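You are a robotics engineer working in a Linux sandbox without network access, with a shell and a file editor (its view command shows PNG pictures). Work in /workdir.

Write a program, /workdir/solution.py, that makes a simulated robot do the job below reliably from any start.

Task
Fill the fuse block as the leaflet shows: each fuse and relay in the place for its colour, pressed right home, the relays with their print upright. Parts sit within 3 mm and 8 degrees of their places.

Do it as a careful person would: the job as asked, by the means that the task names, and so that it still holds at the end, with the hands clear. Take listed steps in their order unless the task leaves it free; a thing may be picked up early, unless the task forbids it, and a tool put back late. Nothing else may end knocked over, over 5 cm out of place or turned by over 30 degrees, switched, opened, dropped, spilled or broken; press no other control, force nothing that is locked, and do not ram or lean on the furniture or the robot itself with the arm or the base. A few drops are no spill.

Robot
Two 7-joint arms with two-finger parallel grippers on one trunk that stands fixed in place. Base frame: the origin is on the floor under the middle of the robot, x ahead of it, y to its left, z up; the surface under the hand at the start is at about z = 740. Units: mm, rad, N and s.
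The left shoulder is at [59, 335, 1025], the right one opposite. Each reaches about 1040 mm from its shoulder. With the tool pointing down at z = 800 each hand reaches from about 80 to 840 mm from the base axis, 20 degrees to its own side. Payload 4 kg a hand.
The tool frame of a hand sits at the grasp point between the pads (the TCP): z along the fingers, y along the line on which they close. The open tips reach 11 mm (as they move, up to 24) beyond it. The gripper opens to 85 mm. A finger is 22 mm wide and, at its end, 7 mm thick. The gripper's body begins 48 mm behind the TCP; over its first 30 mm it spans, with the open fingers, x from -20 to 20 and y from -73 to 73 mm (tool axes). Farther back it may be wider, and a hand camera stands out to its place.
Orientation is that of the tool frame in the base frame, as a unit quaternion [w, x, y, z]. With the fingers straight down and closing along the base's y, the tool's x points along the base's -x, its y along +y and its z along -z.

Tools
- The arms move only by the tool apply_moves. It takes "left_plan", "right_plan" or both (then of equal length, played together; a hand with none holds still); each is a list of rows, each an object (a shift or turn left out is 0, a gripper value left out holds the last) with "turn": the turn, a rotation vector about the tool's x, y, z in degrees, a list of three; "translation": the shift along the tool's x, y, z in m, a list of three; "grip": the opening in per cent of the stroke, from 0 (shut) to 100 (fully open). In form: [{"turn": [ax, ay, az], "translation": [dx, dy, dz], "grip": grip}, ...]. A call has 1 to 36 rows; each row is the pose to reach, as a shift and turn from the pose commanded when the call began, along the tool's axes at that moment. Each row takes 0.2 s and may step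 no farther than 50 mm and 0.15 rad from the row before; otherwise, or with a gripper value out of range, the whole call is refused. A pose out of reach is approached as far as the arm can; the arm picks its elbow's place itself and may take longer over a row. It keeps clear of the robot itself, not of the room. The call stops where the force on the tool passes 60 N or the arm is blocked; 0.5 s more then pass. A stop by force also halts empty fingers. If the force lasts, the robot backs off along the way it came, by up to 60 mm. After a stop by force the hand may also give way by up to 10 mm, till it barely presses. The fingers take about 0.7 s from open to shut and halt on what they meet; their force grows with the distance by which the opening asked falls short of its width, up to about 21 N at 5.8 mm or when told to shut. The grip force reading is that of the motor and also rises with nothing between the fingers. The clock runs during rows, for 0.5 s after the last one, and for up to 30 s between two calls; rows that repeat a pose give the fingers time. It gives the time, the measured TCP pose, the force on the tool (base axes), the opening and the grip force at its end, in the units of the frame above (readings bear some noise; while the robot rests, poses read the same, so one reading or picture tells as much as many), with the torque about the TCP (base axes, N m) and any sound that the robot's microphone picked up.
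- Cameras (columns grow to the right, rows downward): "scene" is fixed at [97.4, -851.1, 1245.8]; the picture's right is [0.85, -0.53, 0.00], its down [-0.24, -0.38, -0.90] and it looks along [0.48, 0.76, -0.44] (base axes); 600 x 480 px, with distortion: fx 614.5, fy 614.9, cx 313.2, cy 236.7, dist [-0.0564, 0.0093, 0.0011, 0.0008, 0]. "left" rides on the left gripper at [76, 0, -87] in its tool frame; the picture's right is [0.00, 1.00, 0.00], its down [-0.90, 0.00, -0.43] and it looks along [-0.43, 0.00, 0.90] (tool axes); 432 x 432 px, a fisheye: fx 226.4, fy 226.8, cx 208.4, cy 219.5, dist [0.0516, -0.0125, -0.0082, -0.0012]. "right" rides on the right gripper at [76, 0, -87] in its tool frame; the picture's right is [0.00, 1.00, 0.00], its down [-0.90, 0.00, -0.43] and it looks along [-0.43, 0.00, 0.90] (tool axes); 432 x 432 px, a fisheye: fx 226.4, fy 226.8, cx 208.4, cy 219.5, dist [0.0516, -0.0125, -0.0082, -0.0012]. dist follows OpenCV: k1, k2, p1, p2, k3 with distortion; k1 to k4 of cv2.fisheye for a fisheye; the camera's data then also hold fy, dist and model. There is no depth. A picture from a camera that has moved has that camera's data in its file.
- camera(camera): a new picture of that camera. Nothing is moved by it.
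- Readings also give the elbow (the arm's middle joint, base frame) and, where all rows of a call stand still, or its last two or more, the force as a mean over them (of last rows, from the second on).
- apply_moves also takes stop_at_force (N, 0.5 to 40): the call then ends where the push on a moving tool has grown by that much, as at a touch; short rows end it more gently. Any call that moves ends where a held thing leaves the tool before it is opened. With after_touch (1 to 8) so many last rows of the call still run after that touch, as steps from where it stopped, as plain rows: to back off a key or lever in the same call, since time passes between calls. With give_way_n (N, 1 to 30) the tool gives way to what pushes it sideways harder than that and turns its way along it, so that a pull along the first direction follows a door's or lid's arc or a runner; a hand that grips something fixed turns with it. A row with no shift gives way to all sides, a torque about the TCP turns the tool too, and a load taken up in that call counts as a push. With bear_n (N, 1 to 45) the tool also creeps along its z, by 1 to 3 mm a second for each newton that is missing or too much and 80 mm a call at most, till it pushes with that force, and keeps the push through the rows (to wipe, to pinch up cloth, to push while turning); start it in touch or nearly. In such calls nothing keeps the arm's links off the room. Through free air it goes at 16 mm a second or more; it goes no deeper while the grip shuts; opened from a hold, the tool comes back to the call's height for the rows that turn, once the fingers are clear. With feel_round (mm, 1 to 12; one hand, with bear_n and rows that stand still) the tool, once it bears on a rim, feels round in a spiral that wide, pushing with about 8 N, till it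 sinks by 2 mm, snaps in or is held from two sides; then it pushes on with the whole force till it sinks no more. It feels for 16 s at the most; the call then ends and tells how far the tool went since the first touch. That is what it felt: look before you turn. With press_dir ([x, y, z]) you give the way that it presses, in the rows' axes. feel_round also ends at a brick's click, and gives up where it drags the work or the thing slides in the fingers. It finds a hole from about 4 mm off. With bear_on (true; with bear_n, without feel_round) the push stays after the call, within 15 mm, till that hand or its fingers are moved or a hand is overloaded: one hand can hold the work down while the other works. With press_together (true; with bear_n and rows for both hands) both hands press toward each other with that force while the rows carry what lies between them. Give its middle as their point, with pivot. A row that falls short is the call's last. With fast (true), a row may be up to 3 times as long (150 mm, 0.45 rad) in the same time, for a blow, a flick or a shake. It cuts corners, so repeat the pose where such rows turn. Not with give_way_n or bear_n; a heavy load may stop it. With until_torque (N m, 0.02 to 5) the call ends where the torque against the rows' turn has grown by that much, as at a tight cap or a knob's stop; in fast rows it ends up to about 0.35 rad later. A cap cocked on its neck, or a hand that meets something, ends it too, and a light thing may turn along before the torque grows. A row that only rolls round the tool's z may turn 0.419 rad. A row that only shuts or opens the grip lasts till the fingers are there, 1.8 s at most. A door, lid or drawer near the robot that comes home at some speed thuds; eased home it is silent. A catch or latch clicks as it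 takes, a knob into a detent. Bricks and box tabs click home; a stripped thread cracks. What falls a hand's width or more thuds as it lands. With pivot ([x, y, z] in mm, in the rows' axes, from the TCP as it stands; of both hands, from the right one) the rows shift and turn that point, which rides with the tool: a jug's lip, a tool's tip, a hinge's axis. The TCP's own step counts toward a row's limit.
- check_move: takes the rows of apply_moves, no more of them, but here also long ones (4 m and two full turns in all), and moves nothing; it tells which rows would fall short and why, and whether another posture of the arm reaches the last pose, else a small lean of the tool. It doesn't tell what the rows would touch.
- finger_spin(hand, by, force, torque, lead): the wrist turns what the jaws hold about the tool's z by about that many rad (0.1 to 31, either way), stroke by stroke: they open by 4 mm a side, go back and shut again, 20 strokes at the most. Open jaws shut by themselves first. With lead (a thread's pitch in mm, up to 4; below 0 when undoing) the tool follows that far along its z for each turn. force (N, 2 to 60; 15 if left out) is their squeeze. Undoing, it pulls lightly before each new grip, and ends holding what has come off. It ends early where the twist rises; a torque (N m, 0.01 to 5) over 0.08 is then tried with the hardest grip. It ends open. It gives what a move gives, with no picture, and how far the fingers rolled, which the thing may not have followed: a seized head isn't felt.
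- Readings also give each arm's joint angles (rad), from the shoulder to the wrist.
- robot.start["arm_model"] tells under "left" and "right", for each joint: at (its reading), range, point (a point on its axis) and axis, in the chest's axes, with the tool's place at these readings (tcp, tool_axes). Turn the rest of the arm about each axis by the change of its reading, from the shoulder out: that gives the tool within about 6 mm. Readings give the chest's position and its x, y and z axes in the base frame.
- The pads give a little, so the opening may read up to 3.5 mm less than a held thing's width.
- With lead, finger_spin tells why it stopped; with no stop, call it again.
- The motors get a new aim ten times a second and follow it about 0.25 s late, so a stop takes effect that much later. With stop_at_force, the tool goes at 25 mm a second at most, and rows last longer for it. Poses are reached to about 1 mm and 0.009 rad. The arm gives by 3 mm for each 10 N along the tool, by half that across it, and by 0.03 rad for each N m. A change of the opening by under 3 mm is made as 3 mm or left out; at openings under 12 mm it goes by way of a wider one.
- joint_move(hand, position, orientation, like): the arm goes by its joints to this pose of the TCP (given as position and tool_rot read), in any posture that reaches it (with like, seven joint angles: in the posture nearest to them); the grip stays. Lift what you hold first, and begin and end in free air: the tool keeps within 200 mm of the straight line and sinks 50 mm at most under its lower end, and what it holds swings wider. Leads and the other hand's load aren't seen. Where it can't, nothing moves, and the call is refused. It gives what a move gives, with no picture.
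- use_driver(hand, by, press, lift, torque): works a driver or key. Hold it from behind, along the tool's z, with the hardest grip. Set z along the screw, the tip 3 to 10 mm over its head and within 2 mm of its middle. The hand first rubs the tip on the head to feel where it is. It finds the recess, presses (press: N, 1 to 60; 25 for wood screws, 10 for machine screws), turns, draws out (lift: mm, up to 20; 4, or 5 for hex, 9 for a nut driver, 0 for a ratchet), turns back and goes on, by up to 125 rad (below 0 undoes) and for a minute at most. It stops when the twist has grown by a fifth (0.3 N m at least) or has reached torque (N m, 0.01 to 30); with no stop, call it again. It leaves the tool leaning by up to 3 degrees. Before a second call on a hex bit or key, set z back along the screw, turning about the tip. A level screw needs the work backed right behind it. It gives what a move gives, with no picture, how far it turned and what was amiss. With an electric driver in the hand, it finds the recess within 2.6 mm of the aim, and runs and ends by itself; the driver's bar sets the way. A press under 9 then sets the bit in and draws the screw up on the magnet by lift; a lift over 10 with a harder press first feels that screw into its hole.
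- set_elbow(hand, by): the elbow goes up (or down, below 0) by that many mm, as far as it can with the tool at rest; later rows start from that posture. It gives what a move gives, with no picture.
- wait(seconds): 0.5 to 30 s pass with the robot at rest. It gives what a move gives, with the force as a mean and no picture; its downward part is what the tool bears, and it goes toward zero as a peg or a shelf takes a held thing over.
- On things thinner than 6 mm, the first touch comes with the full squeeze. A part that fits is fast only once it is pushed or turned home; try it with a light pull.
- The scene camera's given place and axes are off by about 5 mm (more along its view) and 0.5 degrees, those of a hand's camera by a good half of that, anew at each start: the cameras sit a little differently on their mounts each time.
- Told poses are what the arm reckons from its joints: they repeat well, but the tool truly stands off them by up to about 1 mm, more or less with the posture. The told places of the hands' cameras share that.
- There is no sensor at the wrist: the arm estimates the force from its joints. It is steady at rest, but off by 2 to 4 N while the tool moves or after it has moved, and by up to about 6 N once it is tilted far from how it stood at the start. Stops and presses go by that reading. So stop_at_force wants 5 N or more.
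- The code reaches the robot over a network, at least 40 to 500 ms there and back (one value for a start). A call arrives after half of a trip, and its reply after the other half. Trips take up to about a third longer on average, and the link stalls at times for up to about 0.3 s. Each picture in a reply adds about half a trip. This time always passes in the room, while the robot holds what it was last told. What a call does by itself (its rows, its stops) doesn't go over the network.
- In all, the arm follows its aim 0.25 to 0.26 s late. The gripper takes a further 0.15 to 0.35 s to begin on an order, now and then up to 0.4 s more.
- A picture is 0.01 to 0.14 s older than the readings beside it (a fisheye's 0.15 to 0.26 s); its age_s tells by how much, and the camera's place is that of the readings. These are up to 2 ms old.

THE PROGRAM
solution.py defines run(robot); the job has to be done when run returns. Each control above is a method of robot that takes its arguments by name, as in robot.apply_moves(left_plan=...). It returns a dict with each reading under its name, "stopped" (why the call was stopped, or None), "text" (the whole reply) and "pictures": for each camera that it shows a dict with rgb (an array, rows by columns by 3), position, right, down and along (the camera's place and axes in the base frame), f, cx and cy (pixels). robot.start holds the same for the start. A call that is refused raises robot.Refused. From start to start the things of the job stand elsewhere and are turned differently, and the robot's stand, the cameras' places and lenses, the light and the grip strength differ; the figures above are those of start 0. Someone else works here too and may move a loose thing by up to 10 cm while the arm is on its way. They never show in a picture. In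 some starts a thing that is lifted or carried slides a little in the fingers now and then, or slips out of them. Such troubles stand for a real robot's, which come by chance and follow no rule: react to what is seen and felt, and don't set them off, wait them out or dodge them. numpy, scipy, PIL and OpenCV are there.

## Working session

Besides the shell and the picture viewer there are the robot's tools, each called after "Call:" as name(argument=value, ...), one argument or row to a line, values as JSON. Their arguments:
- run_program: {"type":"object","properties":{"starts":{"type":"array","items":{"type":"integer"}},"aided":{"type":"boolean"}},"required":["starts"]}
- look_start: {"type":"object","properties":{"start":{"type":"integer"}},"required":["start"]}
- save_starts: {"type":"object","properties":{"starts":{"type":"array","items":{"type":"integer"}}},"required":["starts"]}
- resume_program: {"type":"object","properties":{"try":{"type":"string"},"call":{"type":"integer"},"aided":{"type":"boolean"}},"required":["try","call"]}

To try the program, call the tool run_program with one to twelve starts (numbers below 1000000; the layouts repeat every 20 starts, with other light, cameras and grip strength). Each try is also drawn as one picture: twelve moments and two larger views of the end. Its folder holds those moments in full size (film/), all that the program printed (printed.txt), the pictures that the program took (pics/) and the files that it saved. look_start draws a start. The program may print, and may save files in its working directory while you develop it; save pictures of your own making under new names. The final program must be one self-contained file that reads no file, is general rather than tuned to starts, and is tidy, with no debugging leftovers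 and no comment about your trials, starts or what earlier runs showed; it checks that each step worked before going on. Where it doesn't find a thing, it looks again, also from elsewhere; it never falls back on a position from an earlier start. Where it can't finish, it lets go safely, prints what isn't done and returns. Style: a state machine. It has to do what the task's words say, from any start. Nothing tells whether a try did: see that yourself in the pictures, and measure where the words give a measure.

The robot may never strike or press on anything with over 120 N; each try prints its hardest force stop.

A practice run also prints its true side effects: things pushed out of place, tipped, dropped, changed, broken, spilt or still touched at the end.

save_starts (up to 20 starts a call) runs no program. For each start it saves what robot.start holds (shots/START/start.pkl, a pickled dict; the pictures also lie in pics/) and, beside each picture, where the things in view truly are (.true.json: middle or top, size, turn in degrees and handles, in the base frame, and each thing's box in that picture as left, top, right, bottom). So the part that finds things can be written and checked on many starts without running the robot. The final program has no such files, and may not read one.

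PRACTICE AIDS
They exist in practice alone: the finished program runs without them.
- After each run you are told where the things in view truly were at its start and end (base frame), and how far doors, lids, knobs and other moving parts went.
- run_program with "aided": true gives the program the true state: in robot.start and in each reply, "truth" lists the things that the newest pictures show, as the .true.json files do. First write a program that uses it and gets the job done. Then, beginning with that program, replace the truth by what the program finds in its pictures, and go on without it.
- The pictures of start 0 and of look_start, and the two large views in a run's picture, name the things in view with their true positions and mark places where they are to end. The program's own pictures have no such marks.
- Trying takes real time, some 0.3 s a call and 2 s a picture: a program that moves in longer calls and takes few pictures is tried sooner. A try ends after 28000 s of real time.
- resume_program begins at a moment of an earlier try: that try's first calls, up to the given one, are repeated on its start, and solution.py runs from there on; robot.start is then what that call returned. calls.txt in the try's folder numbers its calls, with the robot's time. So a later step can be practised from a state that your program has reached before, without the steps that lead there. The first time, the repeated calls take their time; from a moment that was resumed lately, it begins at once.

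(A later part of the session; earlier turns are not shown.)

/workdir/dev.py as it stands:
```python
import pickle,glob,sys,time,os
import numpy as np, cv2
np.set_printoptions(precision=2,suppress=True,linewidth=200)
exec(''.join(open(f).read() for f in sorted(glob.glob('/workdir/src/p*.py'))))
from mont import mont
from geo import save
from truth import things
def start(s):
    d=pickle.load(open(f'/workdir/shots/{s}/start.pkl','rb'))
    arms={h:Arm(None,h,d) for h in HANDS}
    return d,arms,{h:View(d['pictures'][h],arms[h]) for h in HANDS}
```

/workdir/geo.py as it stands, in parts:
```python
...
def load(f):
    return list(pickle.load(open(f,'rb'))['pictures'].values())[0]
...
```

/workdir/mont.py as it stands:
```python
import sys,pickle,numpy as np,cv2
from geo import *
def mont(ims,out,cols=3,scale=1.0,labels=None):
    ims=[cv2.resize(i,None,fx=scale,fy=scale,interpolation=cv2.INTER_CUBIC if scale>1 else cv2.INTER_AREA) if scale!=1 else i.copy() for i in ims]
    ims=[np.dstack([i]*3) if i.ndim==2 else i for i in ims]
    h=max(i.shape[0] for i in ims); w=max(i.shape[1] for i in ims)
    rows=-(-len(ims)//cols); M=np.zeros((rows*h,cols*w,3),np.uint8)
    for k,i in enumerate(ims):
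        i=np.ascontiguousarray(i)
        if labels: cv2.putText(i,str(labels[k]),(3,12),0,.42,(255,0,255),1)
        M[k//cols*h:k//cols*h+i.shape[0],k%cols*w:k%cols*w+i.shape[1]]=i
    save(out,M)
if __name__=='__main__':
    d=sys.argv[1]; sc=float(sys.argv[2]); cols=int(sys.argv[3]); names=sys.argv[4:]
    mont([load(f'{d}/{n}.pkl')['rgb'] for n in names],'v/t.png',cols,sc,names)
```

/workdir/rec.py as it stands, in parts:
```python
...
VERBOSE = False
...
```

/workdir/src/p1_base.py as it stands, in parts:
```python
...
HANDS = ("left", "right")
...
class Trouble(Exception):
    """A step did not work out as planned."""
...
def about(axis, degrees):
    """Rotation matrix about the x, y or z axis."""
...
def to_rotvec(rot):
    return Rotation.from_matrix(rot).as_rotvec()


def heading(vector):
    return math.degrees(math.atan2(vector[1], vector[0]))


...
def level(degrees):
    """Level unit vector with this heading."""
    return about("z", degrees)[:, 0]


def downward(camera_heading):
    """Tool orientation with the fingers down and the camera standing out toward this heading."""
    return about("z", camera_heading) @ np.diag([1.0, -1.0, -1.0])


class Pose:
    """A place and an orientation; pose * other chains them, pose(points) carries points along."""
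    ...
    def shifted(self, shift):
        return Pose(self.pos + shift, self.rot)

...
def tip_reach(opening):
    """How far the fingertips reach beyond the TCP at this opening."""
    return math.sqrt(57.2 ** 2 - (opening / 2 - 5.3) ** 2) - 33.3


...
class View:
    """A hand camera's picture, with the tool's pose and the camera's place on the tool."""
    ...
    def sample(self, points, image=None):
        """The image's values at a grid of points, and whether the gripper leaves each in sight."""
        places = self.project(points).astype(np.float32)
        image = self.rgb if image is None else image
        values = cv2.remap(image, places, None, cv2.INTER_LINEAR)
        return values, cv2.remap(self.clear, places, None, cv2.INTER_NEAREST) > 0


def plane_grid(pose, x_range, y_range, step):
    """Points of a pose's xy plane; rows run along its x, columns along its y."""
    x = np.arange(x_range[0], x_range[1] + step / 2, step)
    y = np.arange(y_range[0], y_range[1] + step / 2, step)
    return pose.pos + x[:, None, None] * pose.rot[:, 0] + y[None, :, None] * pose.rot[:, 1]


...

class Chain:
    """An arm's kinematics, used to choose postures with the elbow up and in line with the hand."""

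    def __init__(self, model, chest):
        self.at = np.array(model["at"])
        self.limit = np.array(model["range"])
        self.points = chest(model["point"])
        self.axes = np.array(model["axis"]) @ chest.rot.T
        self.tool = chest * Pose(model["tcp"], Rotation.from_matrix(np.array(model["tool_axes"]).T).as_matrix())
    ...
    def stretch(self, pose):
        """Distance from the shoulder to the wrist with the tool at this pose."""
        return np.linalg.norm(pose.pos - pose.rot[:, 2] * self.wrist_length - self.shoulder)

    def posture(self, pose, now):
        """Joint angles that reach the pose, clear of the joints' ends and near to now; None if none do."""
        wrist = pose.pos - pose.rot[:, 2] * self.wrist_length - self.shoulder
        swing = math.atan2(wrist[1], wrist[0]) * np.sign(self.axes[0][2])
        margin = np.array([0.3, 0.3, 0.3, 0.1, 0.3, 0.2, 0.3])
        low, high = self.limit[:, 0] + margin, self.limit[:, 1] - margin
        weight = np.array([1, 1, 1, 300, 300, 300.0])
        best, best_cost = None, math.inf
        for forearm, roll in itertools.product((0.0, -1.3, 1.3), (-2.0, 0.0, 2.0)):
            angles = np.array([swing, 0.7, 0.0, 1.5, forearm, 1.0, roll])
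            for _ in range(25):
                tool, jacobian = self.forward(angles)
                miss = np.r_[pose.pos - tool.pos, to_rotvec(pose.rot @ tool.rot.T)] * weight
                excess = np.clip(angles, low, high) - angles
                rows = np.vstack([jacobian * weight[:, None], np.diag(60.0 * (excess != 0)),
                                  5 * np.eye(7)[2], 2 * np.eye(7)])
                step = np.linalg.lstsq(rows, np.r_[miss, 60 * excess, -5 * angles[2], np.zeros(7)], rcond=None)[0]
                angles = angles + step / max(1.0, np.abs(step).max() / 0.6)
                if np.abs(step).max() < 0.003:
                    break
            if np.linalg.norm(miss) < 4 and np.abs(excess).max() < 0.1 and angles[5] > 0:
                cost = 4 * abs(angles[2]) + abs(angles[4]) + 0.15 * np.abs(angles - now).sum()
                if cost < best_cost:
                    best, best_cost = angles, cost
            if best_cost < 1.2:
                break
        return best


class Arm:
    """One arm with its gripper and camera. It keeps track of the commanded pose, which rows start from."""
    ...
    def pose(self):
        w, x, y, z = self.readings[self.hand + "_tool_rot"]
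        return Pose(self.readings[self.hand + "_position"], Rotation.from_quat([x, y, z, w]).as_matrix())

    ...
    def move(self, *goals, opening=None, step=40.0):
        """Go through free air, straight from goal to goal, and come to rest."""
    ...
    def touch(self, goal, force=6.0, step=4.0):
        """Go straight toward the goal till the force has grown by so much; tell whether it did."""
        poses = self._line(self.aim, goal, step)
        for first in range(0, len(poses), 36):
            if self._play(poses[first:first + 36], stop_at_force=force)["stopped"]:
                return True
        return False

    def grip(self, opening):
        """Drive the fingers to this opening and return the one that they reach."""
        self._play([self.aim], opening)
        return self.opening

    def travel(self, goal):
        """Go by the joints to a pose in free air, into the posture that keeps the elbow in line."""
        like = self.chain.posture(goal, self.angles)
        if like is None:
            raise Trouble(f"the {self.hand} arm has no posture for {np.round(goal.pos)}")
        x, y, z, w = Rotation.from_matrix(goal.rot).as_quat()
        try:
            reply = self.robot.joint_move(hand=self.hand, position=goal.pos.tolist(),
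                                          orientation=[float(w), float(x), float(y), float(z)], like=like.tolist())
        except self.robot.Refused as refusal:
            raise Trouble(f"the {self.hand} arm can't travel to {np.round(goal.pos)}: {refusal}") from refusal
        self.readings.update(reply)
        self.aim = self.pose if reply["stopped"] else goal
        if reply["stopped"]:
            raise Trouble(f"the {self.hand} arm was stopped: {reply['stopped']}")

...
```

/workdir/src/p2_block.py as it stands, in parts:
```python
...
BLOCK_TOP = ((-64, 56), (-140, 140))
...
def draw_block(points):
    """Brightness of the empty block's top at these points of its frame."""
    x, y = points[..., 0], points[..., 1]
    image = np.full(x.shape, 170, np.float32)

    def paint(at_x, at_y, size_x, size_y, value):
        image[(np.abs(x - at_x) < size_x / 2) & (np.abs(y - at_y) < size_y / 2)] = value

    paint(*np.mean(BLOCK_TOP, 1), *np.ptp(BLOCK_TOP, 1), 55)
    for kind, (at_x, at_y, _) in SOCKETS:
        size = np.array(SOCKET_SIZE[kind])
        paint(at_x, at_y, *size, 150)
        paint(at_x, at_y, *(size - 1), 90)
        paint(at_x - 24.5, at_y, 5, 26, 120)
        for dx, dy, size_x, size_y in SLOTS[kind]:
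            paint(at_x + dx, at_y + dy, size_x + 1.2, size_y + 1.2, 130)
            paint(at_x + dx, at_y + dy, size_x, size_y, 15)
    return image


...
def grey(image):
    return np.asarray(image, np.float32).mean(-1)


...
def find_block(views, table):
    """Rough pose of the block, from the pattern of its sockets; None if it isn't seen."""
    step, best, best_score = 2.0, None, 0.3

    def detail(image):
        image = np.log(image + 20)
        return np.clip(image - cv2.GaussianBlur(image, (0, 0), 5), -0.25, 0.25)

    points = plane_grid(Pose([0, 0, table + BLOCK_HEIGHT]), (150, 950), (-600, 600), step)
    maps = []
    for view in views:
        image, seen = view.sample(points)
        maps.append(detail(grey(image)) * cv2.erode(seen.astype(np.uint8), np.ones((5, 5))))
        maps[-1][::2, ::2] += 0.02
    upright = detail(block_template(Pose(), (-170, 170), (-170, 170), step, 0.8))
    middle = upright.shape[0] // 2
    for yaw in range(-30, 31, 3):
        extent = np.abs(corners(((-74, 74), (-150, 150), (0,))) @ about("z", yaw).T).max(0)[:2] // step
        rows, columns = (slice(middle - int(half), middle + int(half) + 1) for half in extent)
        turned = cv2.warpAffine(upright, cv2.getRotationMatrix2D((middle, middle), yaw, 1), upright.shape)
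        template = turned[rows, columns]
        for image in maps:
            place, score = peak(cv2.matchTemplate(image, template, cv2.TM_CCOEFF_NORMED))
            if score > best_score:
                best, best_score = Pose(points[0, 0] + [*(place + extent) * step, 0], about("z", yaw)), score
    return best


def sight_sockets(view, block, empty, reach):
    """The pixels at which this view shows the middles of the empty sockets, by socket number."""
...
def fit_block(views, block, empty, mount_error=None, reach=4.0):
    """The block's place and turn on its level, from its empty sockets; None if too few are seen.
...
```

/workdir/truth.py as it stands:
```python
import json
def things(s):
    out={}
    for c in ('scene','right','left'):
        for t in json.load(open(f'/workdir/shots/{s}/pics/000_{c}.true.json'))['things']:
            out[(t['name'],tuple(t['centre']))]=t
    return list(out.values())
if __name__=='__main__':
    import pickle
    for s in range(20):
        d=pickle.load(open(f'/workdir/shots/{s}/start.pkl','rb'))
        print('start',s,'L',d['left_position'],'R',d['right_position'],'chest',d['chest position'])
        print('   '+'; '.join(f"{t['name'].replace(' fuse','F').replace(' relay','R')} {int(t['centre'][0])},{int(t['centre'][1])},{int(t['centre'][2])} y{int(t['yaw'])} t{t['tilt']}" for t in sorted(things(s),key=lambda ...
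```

Call:
run_program(
  starts=[1,9,13],
  aided=true,
)

```text
start 1: the program ran to its end; ended at 64 s after 56 calls; force stops 0; side effects: none; picture: runs/009_start1/film.png
truly, at the start (base frame, mm): orange fuse middle [540.0, 280.0, 765.0], turned 90.0 degrees; yellow fuse middle [454.0, 406.0, 744.0], turned 150.0 degrees; red fuse middle [501.0, 180.0, 744.0], turned 111.0 degrees; green fuse middle [522.0, 500.0, 744.0], turned 142.0 degrees; blue fuse middle [637.0, 371.0, 744.0], turned 68.0 degrees; green fuse middle [382.0, 194.0, 744.0], turned 176.0 degrees; blue fuse middle [354.0, 372.0, 744.0], turned -79.0 degrees; yellow fuse middle [380.0, 248.0, 744.0], turned 61.0 degrees; orange fuse middle [375.0, 300.0, 744.0], turned 0.0 degrees; red fuse middle [489.0, 380.0, 744.0], turned 13.0 degrees; grey relay middle [462.0, -316.0, 754.0], turned 20.0 degrees; white relay middle [352.0, -193.0, 754.0], turned -63.0 degrees; white relay middle [614.0, -304.0, 754.0], turned -38.0 degrees; grey relay middle [522.0, -217.0, 754.0], turned -39.0 degrees; relay stand middle [416.0, -251.0, 750.0], turned -61.0 degrees; fuse stand middle [440.0, 280.0, 750.0], turned -90.0 degrees
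truly, at the end (base frame, mm): orange fuse middle [540.0, 280.0, 765.0], turned 90.0 degrees; yellow fuse middle [454.0, 406.0, 744.0], turned 150.0 degrees; red fuse middle [501.0, 180.0, 744.0], turned 111.0 degrees; green fuse middle [522.0, 500.0, 744.0], turned 142.0 degrees; blue fuse middle [637.0, 371.0, 744.0], turned 68.0 degrees; green fuse middle [382.0, 194.0, 744.0], turned 176.0 degrees; blue fuse middle [354.0, 372.0, 744.0], turned -79.0 degrees; yellow fuse middle [380.0, 248.0, 744.0], turned 61.0 degrees; orange fuse middle [375.0, 300.0, 744.0], turned 0.0 degrees; red fuse middle [489.0, 380.0, 744.0], turned 13.0 degrees; grey relay middle [462.0, -316.0, 754.0], turned 20.0 degrees; white relay middle [352.0, -193.0, 754.0], turned -63.0 degrees; white relay middle [614.0, -304.0, 754.0], turned -38.0 degrees; grey relay middle [522.0, -217.0, 754.0], turned -39.0 degrees; fuse leaflet middle [723.0, 16.0, 873.0], turned -93.0 degrees; relay stand middle [416.0, -251.0, 750.0], turned -61.0 degrees
.5, -51.1, 873.6] F [-0.1, 0.3, -1.0] op 85.2 q [0.49, 0.83, 0.01, 1.15, -0.01, 1.16, -0.47]   
   [36] apply r 5 t 44.7 p [588.3, -190.5, 874.1] F [0.8, 1.5, -2.1] op 85.2 q [0.26, 0.71, 0.01, 1.39, -0.01, 1.04, -0.26]   
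   [38] apply r 5 t 46.3 p [458.1, -189.9, 873.8] F [0.7, 0.3, -0.6] op 85.2 q [0.33, 0.48, -0.0, 1.85, 0.0, 0.82, -0.34]   
   [40] apply r 5 t 48.0 p [328.2, -190.0, 873.8] F [-0.6, -0.2, -0.4] op 85.2 q [0.45, 0.26, -0.03, 2.21, 0.01, 0.66, -0.5]   
   [42] apply r 5 t 49.6 p [328.0, -320.3, 874.3] F [-1.1, 2.3, -1.8] op 85.2 q [0.08, 0.2, 0.06, 2.31, -0.02, 0.63, -0.01]   
   [44] apply r 5 t 51.3 p [459.0, -320.1, 873.7] F [-1.7, 0.0, -1.7] op 85.2 q [0.07, 0.43, 0.06, 1.92, -0.04, 0.79, 0.01]   
   [46] apply r 5 t 53.0 p [588.3, -320.3, 874.0] F [-0.4, 1.2, -0.2] op 85.2 q [0.05, 0.68, 0.07, 1.46, -0.05, 1.0, 0.02]   
   [48] apply r 5 t 54.6 p [587.7, -450.7, 874.0] F [1.1, 1.4, -0.5] op 85.2 q [-0.19, 0.7, 0.06, 1.41, -0.05, 1.03, 0.26]   
   [50] apply r 5 t 56.3 p [457.5, -449.8, 873.7] F [-1.4, -0.1, -0.8] op 85.2 q [-0.25, 0.46, 0.06, 1.87, -0.04, 0.81, 0.33]   
   [52] apply r 5 t 58.0 p [327.2, -449.9, 873.9] F [-1.0, 0.2, 0.0] op 85.2 q [-0.37, 0.24, 0.07, 2.25, -0.03, 0.65, 0.45]   
   [54] apply r 4 t 59.4 p [397.9, -399.8, 923.8] F [0.2, 2.2, -0.5] op 85.2 q [-0.18, 0.25, 0.03, 2.01, -0.01, 0.89, 0.21]   
   [55] apply l 14 t 62.9 p [558.2, 12.9, 982.4] F [0.3, 0.1, 0.3] op 85.2 q [1.03, 1.25, 1.95, 1.02, -1.47, 2.05, -3.07]   
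   [56] apply l 3 t 63.6 p [560.8, 6.1, 966.1] F [2.6, 0.0, 0.3] op 85.2 q [1.04, 1.29, 1.97, 1.04, -1.52, 2.05, -3.06]   
Traceback (most recent call last):
  File "solution.py", line 551, in run
    _run(rec)
    ~~~~^^^^^
  File "solution.py", line 505, in run
    l.move(at(40, 0, 200, 180), at(40, 0, 140, 180)); l.look()
    ~~~~~~^^^^^^^^^^^^^^^^^^^^^^^^^^^^^^^^^^^^^^^^^^
  File "solution.py", line 307, in move
    raise Trouble(f"the {self.hand} arm fell short of its goal")
<run_path>.Trouble: the left arm fell short of its goal
Traceback (most recent call last):
  File "solution.py", line 551, in run
    _run(rec)
    ~~~~^^^^^
  File "solution.py", line 505, in run
    l.move(at(40, 0, 200, 180), at(40, 0, 140, 180)); l.look()
    ~~~~~~^^^^^^^^^^^^^^^^^^^^^^^^^^^^^^^^^^^^^^^^^^
  File "solution.py", line 307, in move
    raise Trouble(f"the {self.hand} arm fell short of its goal")
<run_path>.Trouble: the left arm fell short of its goal

calls 56 real 87 in calls 80 cpu 4 began 06:29:21

start 9: the program ran to its end; ended at 1 s after 2 calls; force stops 0; side effects: none; picture: runs/009_start9/film.png
truly, at the start (base frame, mm): orange fuse middle [625.0, 320.0, 765.0], turned 96.0 degrees; yellow fuse middle [447.0, 262.0, 744.0], turned 81.0 degrees; red fuse middle [701.0, 327.0, 744.0], turned -74.0 degrees; green fuse middle [458.0, 305.0, 744.0], turned -117.0 degrees; blue fuse middle [633.0, 520.0, 744.0], turned -177.0 degrees; green fuse middle [629.0, 284.0, 765.0], turned 96.0 degrees; blue fuse middle [444.0, 376.0, 744.0], turned -74.0 degrees; yellow fuse middle [448.0, 104.0, 744.0], turned 49.0 degrees; orange fuse middle [541.0, 301.0, 765.0], turned 92.0 degrees; red fuse middle [631.0, 449.0, 744.0], turned 90.0 degrees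; grey relay middle [579.0, -347.0, 754.0], turned 65.0 degrees; white relay middle [436.0, -99.0, 754.0], turned -150.0 degrees; white relay middle [670.0, -264.0, 768.0], turned -33.0 degrees; grey relay middle [653.0, -145.0, 757.0], turned 15.0 degrees; relay stand middle [500.0, -133.0, 750.0], turned -71.0 degrees; fuse stand middle [540.0, 337.0, 750.0], turned -88.0 degrees
truly, at the end (base frame, mm): orange fuse middle [625.0, 320.0, 765.0], turned 96.0 degrees; yellow fuse middle [447.0, 262.0, 744.0], turned 81.0 degrees; red fuse middle [701.0, 327.0, 744.0], turned -74.0 degrees; green fuse middle [458.0, 305.0, 744.0], turned -117.0 degrees; blue fuse middle [633.0, 520.0, 744.0], turned -177.0 degrees; green fuse middle [629.0, 284.0, 765.0], turned 96.0 degrees; blue fuse middle [444.0, 376.0, 744.0], turned -74.0 degrees; yellow fuse middle [448.0, 104.0, 744.0], turned 49.0 degrees; orange fuse middle [541.0, 301.0, 765.0], turned 92.0 degrees; red fuse middle [631.0, 449.0, 744.0], turned 90.0 degrees; grey relay middle [579.0, -347.0, 754.0], turned 65.0 degrees; white relay middle [436.0, -99.0, 754.0], turned -150.0 degrees; white relay middle [670.0, -264.0, 768.0], turned -33.0 degrees; grey relay middle [653.0, -145.0, 757.0], turned 15.0 degrees; relay stand middle [500.0, -133.0, 750.0], turned -71.0 degrees; fuse stand middle [540.0, 337.0, 750.0], turned -88.0 degrees
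   [1] apply r 2 t 1.0 p [450.1, -60.7, 979.7] F [-0.1, 1.6, 0.3] op 85.1 q [0.36, 0.48, -0.38, 1.49, 0.18, 1.21, 2.38]   
block [ 331.3 -241.   774. ] 0.0
Traceback (most recent call last):
  File "solution.py", line 551, in run
    _run(rec)
    ~~~~^^^^^
  File "solution.py", line 485, in run
    block = fit_block(views, block, range(14), reach=6); print('block', block.pos)
                                                                        ^^^^^^^^^
AttributeError: 'NoneType' object has no attribute 'pos'
Traceback (most recent call last):
  File "solution.py", line 551, in run
    _run(rec)
    ~~~~^^^^^
  File "solution.py", line 485, in run
    block = fit_block(views, block, range(14), reach=6); print('block', block.pos)
                                                                        ^^^^^^^^^
AttributeError: 'NoneType' object has no attribute 'pos'

calls 2 real 8 in calls 2 cpu 3 began 06:29:21

start 13: the program ran to its end; ended at 20 s after 11 calls; force stops 0; side effects: none; picture: runs/009_start13/film.png
truly, at the start (base frame, mm): orange fuse middle [590.0, 380.0, 765.0], turned 90.0 degrees; yellow fuse middle [419.0, 330.0, 744.0], turned -45.0 degrees; red fuse middle [548.0, 293.0, 744.0], turned -82.0 degrees; green fuse middle [443.0, 460.0, 744.0], turned -40.0 degrees; blue fuse middle [739.0, 424.0, 744.0], turned -58.0 degrees; green fuse middle [649.0, 366.0, 744.0], turned 114.0 degrees; blue fuse middle [392.0, 398.0, 744.0], turned -113.0 degrees; yellow fuse middle [457.0, 239.0, 744.0], turned -161.0 degrees; orange fuse middle [431.0, 379.0, 744.0], turned -149.0 degrees; red fuse middle [526.0, 506.0, 744.0], turned 9.0 degrees; grey relay middle [420.0, -272.0, 754.0], turned -171.0 degrees; white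 relay middle [443.0, -152.0, 754.0], turned -96.0 degrees; white relay middle [545.0, -194.0, 754.0], turned 90.0 degrees; grey relay middle [534.0, -91.0, 754.0], turned 19.0 degrees; fuse stand middle [490.0, 380.0, 750.0], turned -90.0 degrees; relay stand middle [485.0, -196.0, 750.0], turned -90.0 degrees
truly, at the end (base frame, mm): orange fuse middle [590.0, 380.0, 765.0], turned 90.0 degrees; yellow fuse middle [419.0, 330.0, 744.0], turned -45.0 degrees; red fuse middle [548.0, 293.0, 744.0], turned -82.0 degrees; green fuse middle [443.0, 460.0, 744.0], turned -40.0 degrees; blue fuse middle [739.0, 424.0, 744.0], turned -58.0 degrees; green fuse middle [649.0, 366.0, 744.0], turned 114.0 degrees; blue fuse middle [392.0, 398.0, 744.0], turned -113.0 degrees; yellow fuse middle [457.0, 239.0, 744.0], turned -161.0 degrees; orange fuse middle [431.0, 379.0, 744.0], turned -149.0 degrees; red fuse middle [526.0, 506.0, 744.0], turned 9.0 degrees; grey relay middle [420.0, -272.0, 754.0], turned -171.0 degrees; white relay middle [443.0, -152.0, 754.0], turned -96.0 degrees; white relay middle [545.0, -194.0, 754.0], turned 90.0 degrees; grey relay middle [534.0, -91.0, 754.0], turned 19.0 degrees; fuse leaflet middle [778.0, 69.0, 873.0], turned -93.0 degrees; fuse stand middle [590.0, 380.0, 750.0], turned -90.0 degrees
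   [1] apply r 5 t 1.7 p [450.7, -60.1, 980.5] F [0.1, 0.5, 1.5] op 85.3 q [0.57, 0.45, -0.04, 1.5, 0.02, 1.2, 2.52]   
block [576.2  83.9 774. ] 0.0
block [575.   84.1 774. ]
   [3] apply r 6 t 7.4 p [574.9, 1.2, 864.3] F [0.8, 1.3, 0.7] op 0.0 q [0.56, 0.87, -0.02, 1.09, 0.01, 1.18, 2.57]   
   [4] apply r 3 t 8.8 p [575.3, 1.1, 814.1] F [0.1, -0.3, 2.4] op 0.0 q [0.57, 0.93, 0.0, 1.15, -0.01, 1.06, 2.58]   
   [5] apply r 10 t 11.2 p [575.3, 1.2, 798.0] F [-0.1, 0.6, 0.8] op 0.0 q [0.56, 0.95, -0.01, 1.16, 0.0, 1.03, 2.58] stopped in row 8 (right hand): the force on the tool changed by as much as was asked; the commanded pose now l  
True 774.3460712505274
   [6] apply r 2 t 12.4 p [575.8, 0.7, 833.9] F [0.4, 1.9, 1.9] op 0.0 q [0.56, 0.91, -0.01, 1.13, 0.01, 1.11, 2.58]   
   [7] apply r 1 t 14.4 p [574.9, 0.9, 833.8] F [1.1, 0.4, 0.4] op 85.3 q [0.56, 0.91, -0.01, 1.13, 0.01, 1.11, 2.57]   
   [8] apply r 3 t 15.8 p [615.0, 24.3, 843.5] F [-1.1, 0.9, 0.8] op 85.3 q [0.56, 1.02, -0.02, 0.85, 0.01, 1.28, 2.58]   
   [10] apply r 5 t 18.1 p [613.8, 115.1, 907.2] F [-2.0, 0.1, 1.0] op 85.3 q [0.67, 1.29, -0.01, 0.04, 0.01, 1.81, 2.47]   
   [11] apply r 2 t 19.4 p [613.2, 116.8, 909.0] F [-1.1, 0.7, -1.2] op 85.3 q [0.68, 1.29, 0.0, 0.04, 0.0, 1.81, 2.47]   
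Traceback (most recent call last):
  File "solution.py", line 551, in run
    _run(rec)
    ~~~~^^^^^
  File "solution.py", line 492, in run
    r.move(at(40, 40, 140, 180)); r.look()
    ~~~~~~^^^^^^^^^^^^^^^^^^^^^^
  File "solution.py", line 307, in move
    raise Trouble(f"the {self.hand} arm fell short of its goal")
<run_path>.Trouble: the right arm fell short of its goal
Traceback (most recent call last):
  File "solution.py", line 551, in run
    _run(rec)
    ~~~~^^^^^
  File "solution.py", line 492, in run
    r.move(at(40, 40, 140, 180)); r.look()
    ~~~~~~^^^^^^^^^^^^^^^^^^^^^^
  File "solution.py", line 307, in move
    raise Trouble(f"the {self.hand} arm fell short of its goal")
<run_path>.Trouble: the right arm fell short of its goal

calls 11 real 24 in calls 19 cpu 3 began 06:29:21
```

```bash
cd /workdir
cat >> dev.py <<'E'
from PIL import Image
def runlog(folder):
    log=pickle.load(open(f'{folder}/log.pkl','rb'))
    files=sorted(f for f in glob.glob(f'{folder}/pics/*.png') if not os.path.basename(f).startswith('000_'))
    files.sort(key=lambda f:int(os.path.basename(f).split('_')[0]))
    k=0
    for c in log[0][2]['pictures']:
        log[0][2]['pictures'][c]['rgb']=np.array(Image.open(f'{folder}/pics/000_{c}.png').convert('RGB'))
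    for name,kw,r in log[1:]:
        if name=='camera':
            r['pictures'][kw['camera']]['rgb']=np.array(Image.open(files[k]).convert('RGB')); k+=1
    return log
def runviews(folder):
    log=runlog(folder); R=dict(log[0][2]); arms={h:Arm(None,h,R) for h in HANDS}; V=[]
    for n,(name,kw,r) in enumerate(log):
        if name=='camera' and kw['camera']!='scene':
            v=View(r['pictures'][kw['camera']],arms[kw['camera']]); v.truth=r.get('truth'); v.call=n; V.append(v)
        else: R.update(r)
    return V
E
cat > t2.py <<'E'
from dev import *
ims=[]
for s in (9,1):
    d,arms,V=start(s); v=V['right']
    points = plane_grid(Pose([0, 0, 774]), (150, 950), (-600, 600), 2.)
    im,seen=v.sample(points); im[~seen]//=3; ims.append(im)
    g=np.log(grey(v.sample(points)[0])+20); g=np.clip(g-cv2.GaussianBlur(g,(0,0),5),-.25,.25)*seen
    ims.append((g*500+127).astype('uint8'))
mont(ims,'v/t.png',2,1.2)
E
python3 t2.py
```

```text
(no output)
```

View /workdir/v/t.png

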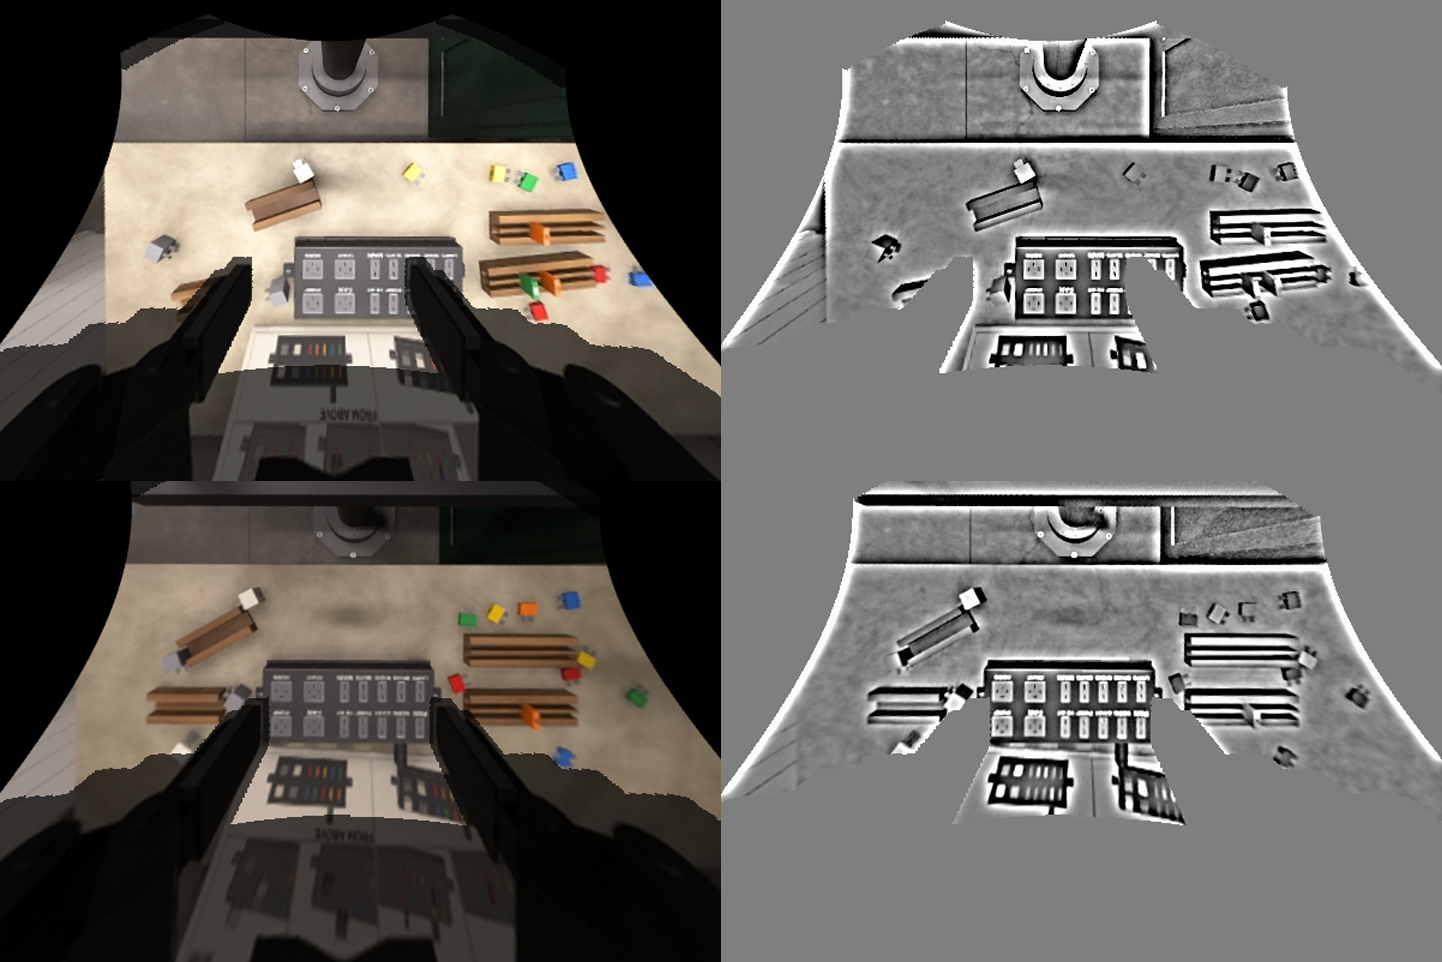

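```bash
cd /workdir; python3 - <<'E'
s=open('src/p2_block.py').read()
s=s.replace("np.full(x.shape, 170, np.float32)","np.full(x.shape, 55, np.float32)")
s=s.replace("    paint(*np.mean(BLOCK_TOP, 1), *np.ptp(BLOCK_TOP, 1), 55)\n","")
s=s.replace("paint(at_x - 24.5, at_y, 5, 26, 120)","paint(at_x - 25, at_y, 7, 27, 130)")
s=s.replace("((-74, 74), (-150, 150), (0,))","((-58, 58), (-134, 134), (0,))")
s=s.replace("                best, best_score = Pose(points[0, 0] + [*(place + extent) * step, 0], about(\"z\", yaw)), score\n","                best, best_score = Pose(points[0, 0] + [*(place + extent) * step, 0], about(\"z\", yaw)), score\n")
open('src/p2_block.py','w').write(s)
E
cat > t1.py <<'E'
from dev import *
import inspect
for s in range(20):
    d,arms,V=start(s); t=time.time()
    b=find_block(V.values(),740); 
    b2=b and fit_block([V['right']],b,range(14),reach=6)
    print(s,b and b.pos,b2 and (b2.pos,round(heading(b2.rot[:,0]),1)),round(time.time()-t,2), b2 and len(sight_sockets(V['right'],b2,range(14),3)))
E
sed -i 's/^    return best$/    return best/' src/p2_block.py; python3 t1.py
```

```text
0 [ 523.66 -124.73  774.  ] (array([ 529.46, -119.78,  774.  ]), 0.6) 3.29 9
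1 [530.84 -20.12 774.  ] (array([529.57, -20.56, 774.  ]), -0.5) 2.56 13
2 [526.67 -20.69 774.  ] (array([526.18, -20.93, 774.  ]), -0.1) 2.64 8
3 [529.94 -67.95 774.  ] (array([529.08, -68.34, 774.  ]), 0.3) 2.88 12
4 [ 582.13 -119.79  774.  ] (array([ 580.96, -120.12,  774.  ]), -0.5) 2.45 14
5 [479.63 -19.4  774.  ] (array([478.56, -19.58, 774.  ]), 0.3) 2.95 9
6 [480.47 -21.69 774.  ] (array([480.02, -21.9 , 774.  ]), -0.1) 3.49 13
7 [577.19  30.48 774.  ] (array([576.33,  30.09, 774.  ]), -0.8) 2.83 11
8 [ 572.64 -118.49  774.  ] (array([ 572.34, -119.13,  774.  ]), 0.3) 2.23 11
9 [623.17  29.39 774.  ] (array([626.9 ,  30.08, 774.  ]), -0.1) 3.5 7
10 [576.59 -71.54 774.  ] None 2.66 None
11 [526.46 -17.61 774.  ] (array([525.79, -17.97, 774.  ]), -0.1) 2.76 13
12 [ 577.59 -118.41  774.  ] (array([ 576.91, -118.8 ,  774.  ]), -0.2) 2.34 14
13 [576.1  84.5 774. ] (array([575.13,  84.31, 774.  ]), 0.1) 3.19 11
14 [478.66  75.53 774.  ] (array([477.47,  75.11, 774.  ]), 0.3) 2.2 8
15 [479.35  31.61 774.  ] (array([479.22,  29.96, 774.  ]), -0.7) 2.43 11
16 [581.14 -77.86 774.  ] (array([577.59, -72.64, 774.  ]), -0.1) 2.51 11
17 [529.98 -71.91 774.  ] (array([528.89, -72.17, 774.  ]), 0.3) 2.58 14
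18 [ 525.67 -121.93  774.  ] (array([ 524.66, -122.29,  774.  ]), -0.8) 2.74 13
19 [526.39  81.12 774.  ] (array([525.51,  79.6 , 774.  ]), 0.2) 2.53 13
```

```bash
cd /workdir; head -32 runs/009_start1/printed.txt | cut -c1-200; cat > t2.py <<'E'
from dev import *
V=runviews('runs/009_start1')
mont([v.rgb for v in V[:12]],'v/t.png',4,.9)
E
python3 t2.py
```

```text
   [1] apply r 4 t 1.4 p [450.2, -60.6, 979.2] F [0.4, 1.8, -0.3] op 85.2 q [0.59, 0.45, -0.02, 1.5, 0.01, 1.2, 2.53]   
block [530.4 -19.9 774. ] 0.0
block [529.2 -20.4 774. ]
   [3] apply r 5 t 6.0 p [529.1, -103.7, 863.5] F [0.2, 1.0, -0.4] op 0.0 q [0.45, 0.68, 0.0, 1.5, -0.01, 0.96, 2.69]   
   [4] apply r 3 t 7.1 p [528.9, -103.9, 813.4] F [-0.2, 1.7, -0.1] op 0.0 q [0.44, 0.75, -0.01, 1.55, 0.01, 0.84, 2.69]   
   [5] apply r 10 t 9.1 p [528.9, -103.6, 797.8] F [0.0, -0.3, 1.2] op 0.0 q [0.44, 0.78, -0.01, 1.56, 0.01, 0.81, 2.68] stopped in row 7 (right hand): the force on the tool changed by as much as was 
True 774.1460712505274
   [6] apply r 2 t 10.1 p [528.4, -103.2, 833.8] F [0.0, 0.2, 0.2] op 0.0 q [0.43, 0.72, -0.02, 1.54, 0.02, 0.89, 2.68]   
   [7] apply r 1 t 11.8 p [528.9, -103.7, 834.0] F [-1.6, 0.3, -0.5] op 85.2 q [0.43, 0.72, -0.02, 1.53, 0.02, 0.89, 2.68]   
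   [8] apply r 3 t 13.0 p [568.5, -80.3, 843.2] F [-1.9, -1.2, -0.2] op 85.2 q [0.44, 0.8, -0.03, 1.33, 0.02, 1.02, 2.67]   
   [10] apply r 5 t 14.6 p [569.3, 19.6, 914.0] F [0.7, 0.3, -1.1] op 85.2 q [0.59, 0.84, -0.01, 0.99, 0.01, 1.31, 2.53]   
   [12] apply r 6 t 16.6 p [563.8, -130.4, 874.3] F [-0.8, 2.0, -2.9] op 85.2 q [0.65, 0.52, 0.18, 1.96, 0.66, 0.25, 2.02]   
   [14] apply r 5 t 18.3 p [563.4, -20.3, 963.9] F [-0.8, 1.5, -3.7] op 85.2 q [0.73, 0.49, 0.01, 1.63, 0.53, 0.69, 2.06]   
   [16] apply r 4 t 19.8 p [564.6, 79.4, 963.3] F [-0.6, 3.4, -2.6] op 85.2 q [0.87, 0.64, 0.02, 1.35, 0.51, 0.85, 2.0]   
   [18] apply r 6 t 21.6 p [564.1, -120.9, 963.8] F [0.6, 2.3, -3.1] op 85.2 q [0.55, 0.37, 0.02, 1.83, 0.5, 0.54, 2.22]   
   [20] apply r 6 t 23.5 p [529.0, -70.0, 924.5] F [0.2, 0.8, 0.0] op 85.2 q [0.38, 0.65, -0.21, 1.36, 0.14, 1.15, 2.53]   
   [21] joint r 0 t 28.3 p [528.5, -120.6, 904.1] F [-1.1, 0.7, 0.7] op 85.2 q [0.41, 0.61, -0.02, 1.48, 0.01, 1.05, 1.15]   
   [23] apply r 4 t 29.7 p [529.4, -50.2, 844.1] F [-0.3, 0.8, -3.1] op 85.2 q [0.52, 0.75, -0.02, 1.42, 0.02, 0.97, 1.03]   
   [25] apply r 3 t 31.0 p [489.0, -19.9, 904.4] F [-0.1, 1.5, -2.2] op 85.2 q [0.61, 0.64, -0.03, 1.42, 0.02, 1.08, 0.93]   
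   [26] joint r 0 t 36.4 p [469.0, -0.3, 903.7] F [1.6, 1.8, -0.1] op 85.2 q [0.68, 0.63, 0.0, 1.44, -0.0, 1.07, -0.67]   
   [28] apply r 4 t 37.8 p [468.8, -80.3, 843.9] F [1.3, 0.3, -1.5] op 85.2 q [0.55, 0.63, -0.0, 1.68, 0.0, 0.83, -0.55]   
   [30] apply r 5 t 39.5 p [328.9, -49.9, 873.7] F [0.7, -0.4, -1.7] op 85.2 q [0.79, 0.42, -0.01, 1.96, 0.01, 0.77, -0.81]   
   [32] apply r 5 t 41.2 p [459.0, -50.3, 873.5] F [0.6, -0.4, 1.1] op 85.2 q [0.61, 0.6, 0.0, 1.62, -0.0, 0.93, -0.61]   
   [34] apply r 5 t 42.9 p [589.5, -51.1, 873.6] F [-0.1, 0.3, -1.0] op 85.2 q [0.49, 0.83, 0.01, 1.15, -0.01, 1.16, -0.47]   
   [36] apply r 5 t 44.7 p [588.3, -190.5, 874.1] F [0.8, 1.5, -2.1] op 85.2 q [0.26, 0.71, 0.01, 1.39, -0.01, 1.04, -0.26]   
   [38] apply r 5 t 46.3 p [458.1, -189.9, 873.8] F [0.7, 0.3, -0.6] op 85.2 q [0.33, 0.48, -0.0, 1.85, 0.0, 0.82, -0.34]   
   [40] apply r 5 t 48.0 p [328.2, -190.0, 873.8] F [-0.6, -0.2, -0.4] op 85.2 q [0.45, 0.26, -0.03, 2.21, 0.01, 0.66, -0.5]   
   [42] apply r 5 t 49.6 p [328.0, -320.3, 874.3] F [-1.1, 2.3, -1.8] op 85.2 q [0.08, 0.2, 0.06, 2.31, -0.02, 0.63, -0.01]   
   [44] apply r 5 t 51.3 p [459.0, -320.1, 873.7] F [-1.7, 0.0, -1.7] op 85.2 q [0.07, 0.43, 0.06, 1.92, -0.04, 0.79, 0.01]   
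   [46] apply r 5 t 53.0 p [588.3, -320.3, 874.0] F [-0.4, 1.2, -0.2] op 85.2 q [0.05, 0.68, 0.07, 1.46, -0.05, 1.0, 0.02]   
   [48] apply r 5 t 54.6 p [587.7, -450.7, 874.0] F [1.1, 1.4, -0.5] op 85.2 q [-0.19, 0.7, 0.06, 1.41, -0.05, 1.03, 0.26]   
   [50] apply r 5 t 56.3 p [457.5, -449.8, 873.7] F [-1.4, -0.1, -0.8] op 85.2 q [-0.25, 0.46, 0.06, 1.87, -0.04, 0.81, 0.33]   
```

View /workdir/v/t.png

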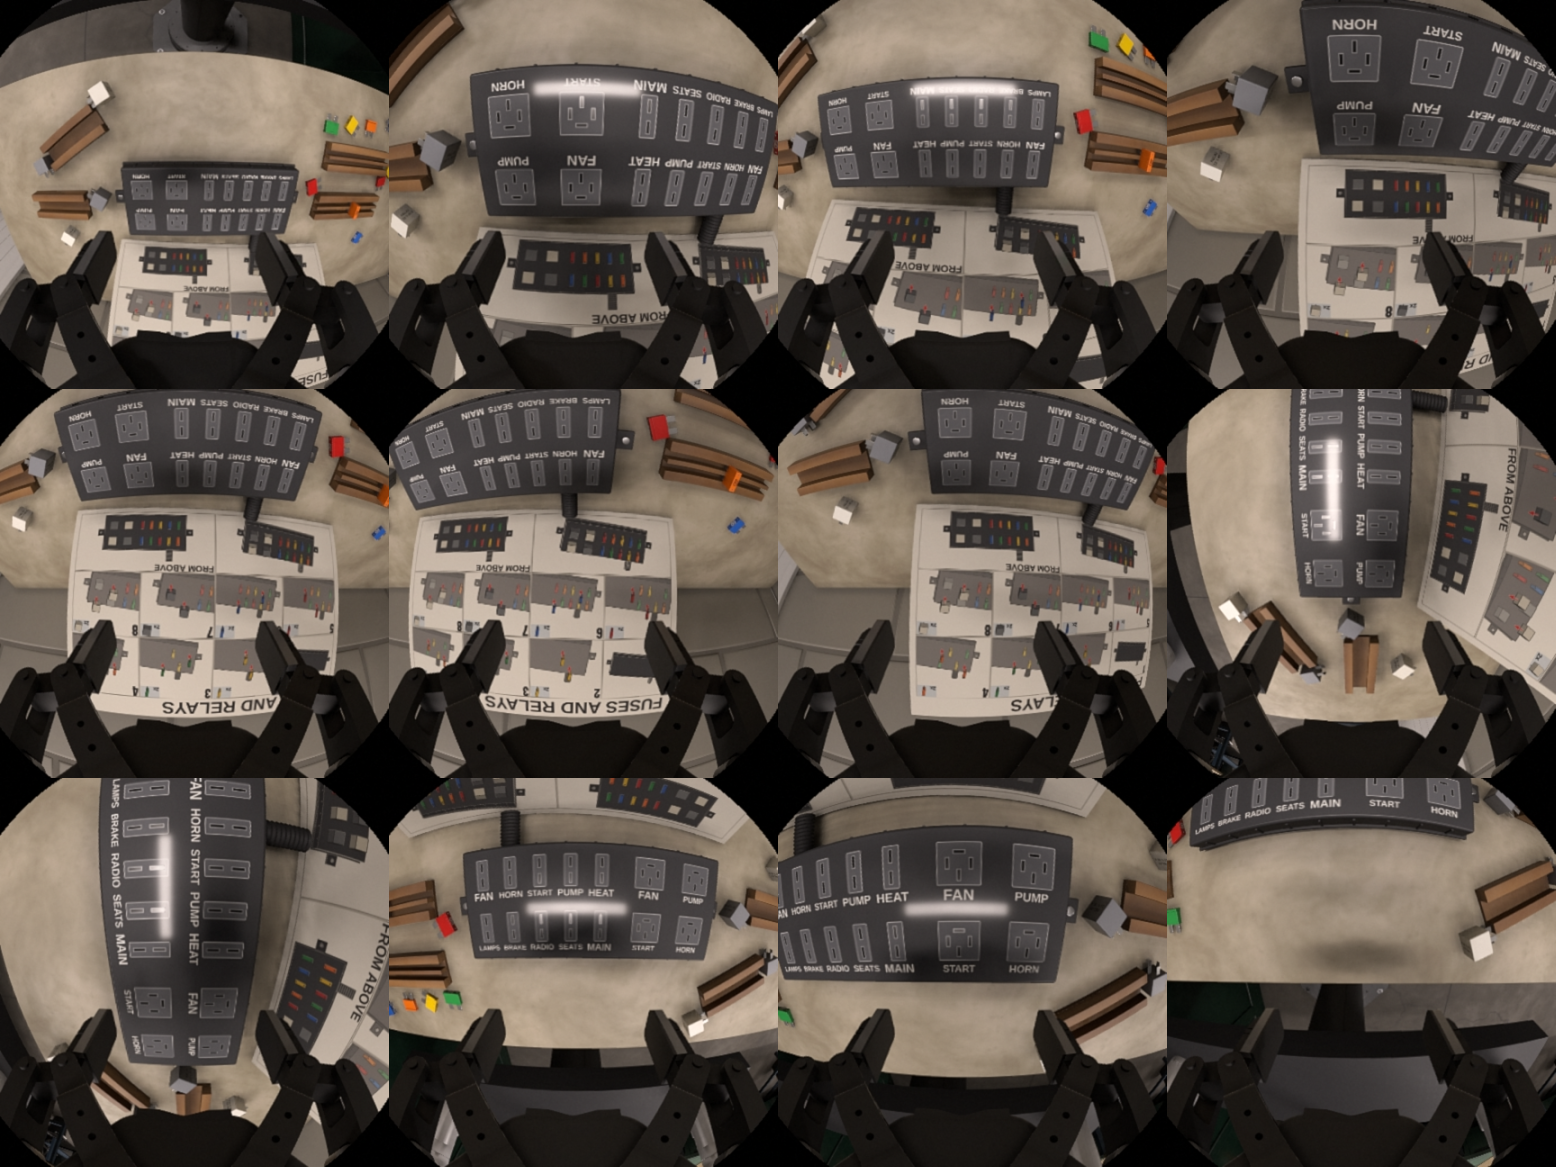

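```bash
cd /workdir; python3 - <<'E'
s=open('src/p1_base.py').read()
s=s.replace('''    def posture(self, pose, now):''','''    def within_reach(self, pose):
        """This pose, drawn level toward the shoulder as far as is needed to reach it with ease."""
        toward = level(heading(self.shoulder - pose.pos))
        return next((pose.shifted(toward * way) for way in range(0, 400, 10)
                     if self.stretch(pose.shifted(toward * way)) < EASY_STRETCH), pose)

    def posture(self, pose, now):''')
s=s.replace('''class Chain:''','''EASY_STRETCH = 700.0
FULL_STRETCH = 724.0


class Chain:''')
s=s.replace('''    def travel(self, goal):
        """Go by the joints to a pose in free air, into the posture that keeps the elbow in line."""
        like = self.chain.posture(goal, self.angles)
        if like is None:
            raise Trouble(f"the {self.hand} arm has no posture for {np.round(goal.pos)}")
''','''    def posture(self, goal):
        like = self.chain.posture(goal, self.angles)
        if like is None:
            raise Trouble(f"the {self.hand} arm has no posture for {np.round(goal.pos)}")
        return like

    def go(self, goal, cruise, front, opening=None):
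        """Go to a pose over the things on the table.

        A mere shift is made in a straight line. For a turn or a new posture the arm rises to the
        height cruise, draws back to x = front, clear of the leaflet, and goes by its joints.
        """
        def drawn_back(pose):
            return self.chain.within_reach(Pose([min(pose.pos[0], front), pose.pos[1], max(pose.pos[2], cruise)], pose.rot))

        turn = np.linalg.norm(to_rotvec(self.aim.rot.T @ goal.rot))
        if turn > 0.35 or np.abs(self.posture(goal) - self.angles)[[2, 4, 6]].max() > 1.3:
            if self.aim.pos[2] < cruise - 5 or self.aim.pos[0] > front + 5:
                self.move(drawn_back(self.aim))
            self.travel(drawn_back(goal))
        if np.linalg.norm(self.aim.pos - goal.pos) > 0.5 or (opening is not None and abs(opening - self.opening) > 3):
            self.move(goal, opening=opening)

    def travel(self, goal):
        """Go by the joints to a pose in free air, into the posture that keeps the elbow in line."""
        like = self.posture(goal)
''')
open('src/p1_base.py','w').write(s)
E
cat > x1.py <<'E'


def run(robot):
    global VERBOSE
    R = dict(robot.start)
    arms = {h: Arm(robot, h, R) for h in HANDS}
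    r, l = arms['right'], arms['left']
    block = find_block([View(R['pictures'][h], arms[h]) for h in HANDS], 740); print('block', block.pos, heading(block.rot[:, 0]))
    def at(x, y, z, h): return block * Pose([x, y, z], downward(h))
    def look(a, pose):
        a.go(a.chain.within_reach(pose), 890, block.pos[0] + 60); return a.look()
    views = [look(r, at(0, -90, 140, 90))]
    block = find_block(views, 740); print('block', block.pos, heading(block.rot[:, 0]))
    block = fit_block(views, block, range(14), reach=6); print('block', block.pos)
    r.move(at(0, -83, 40, 90), opening=0)
    print(r.touch(at(0, -83, 10, 90), step=3), r.pose.pos[2] - tip_reach(0))
    r.move(at(0, -83, 60, 90)); r.grip(85)
    look(r, at(0, -130, 80, 90)); look(r, at(-10, -20, 80, 90))
    for y in (50, -76, -200):
        look(r, block * Pose([90, y, 150], about('y', -35) @ downward(90)))
    look(r, at(-60, 20, 130, 0)); look(r, at(-60, -60, 70, 0))
    for i, y in enumerate((-40, -170, -300, -430)):
        for x in (-200, -70, 60)[::(-1) ** i]:
            look(r, at(x, y, 100, 0))
    r.move(at(-130, -380, 150, 0))
    look(l, at(0, 130, 130, -90)); look(l, at(-10, 40, 70, -90))
    look(l, at(-60, 0, 130, 0)); look(l, at(-60, 70, 70, 0))
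    for i, y in enumerate((90, 220, 350, 480)):
        for x in (-200, -70, 60)[::(-1) ** i]:
            look(l, at(x, y, 100, 0))
    l.move(at(-130, 400, 150, 0))
E
cat src/p1_base.py src/p2_block.py x1.py rec.py > solution.py
```

```text
(no output)
```

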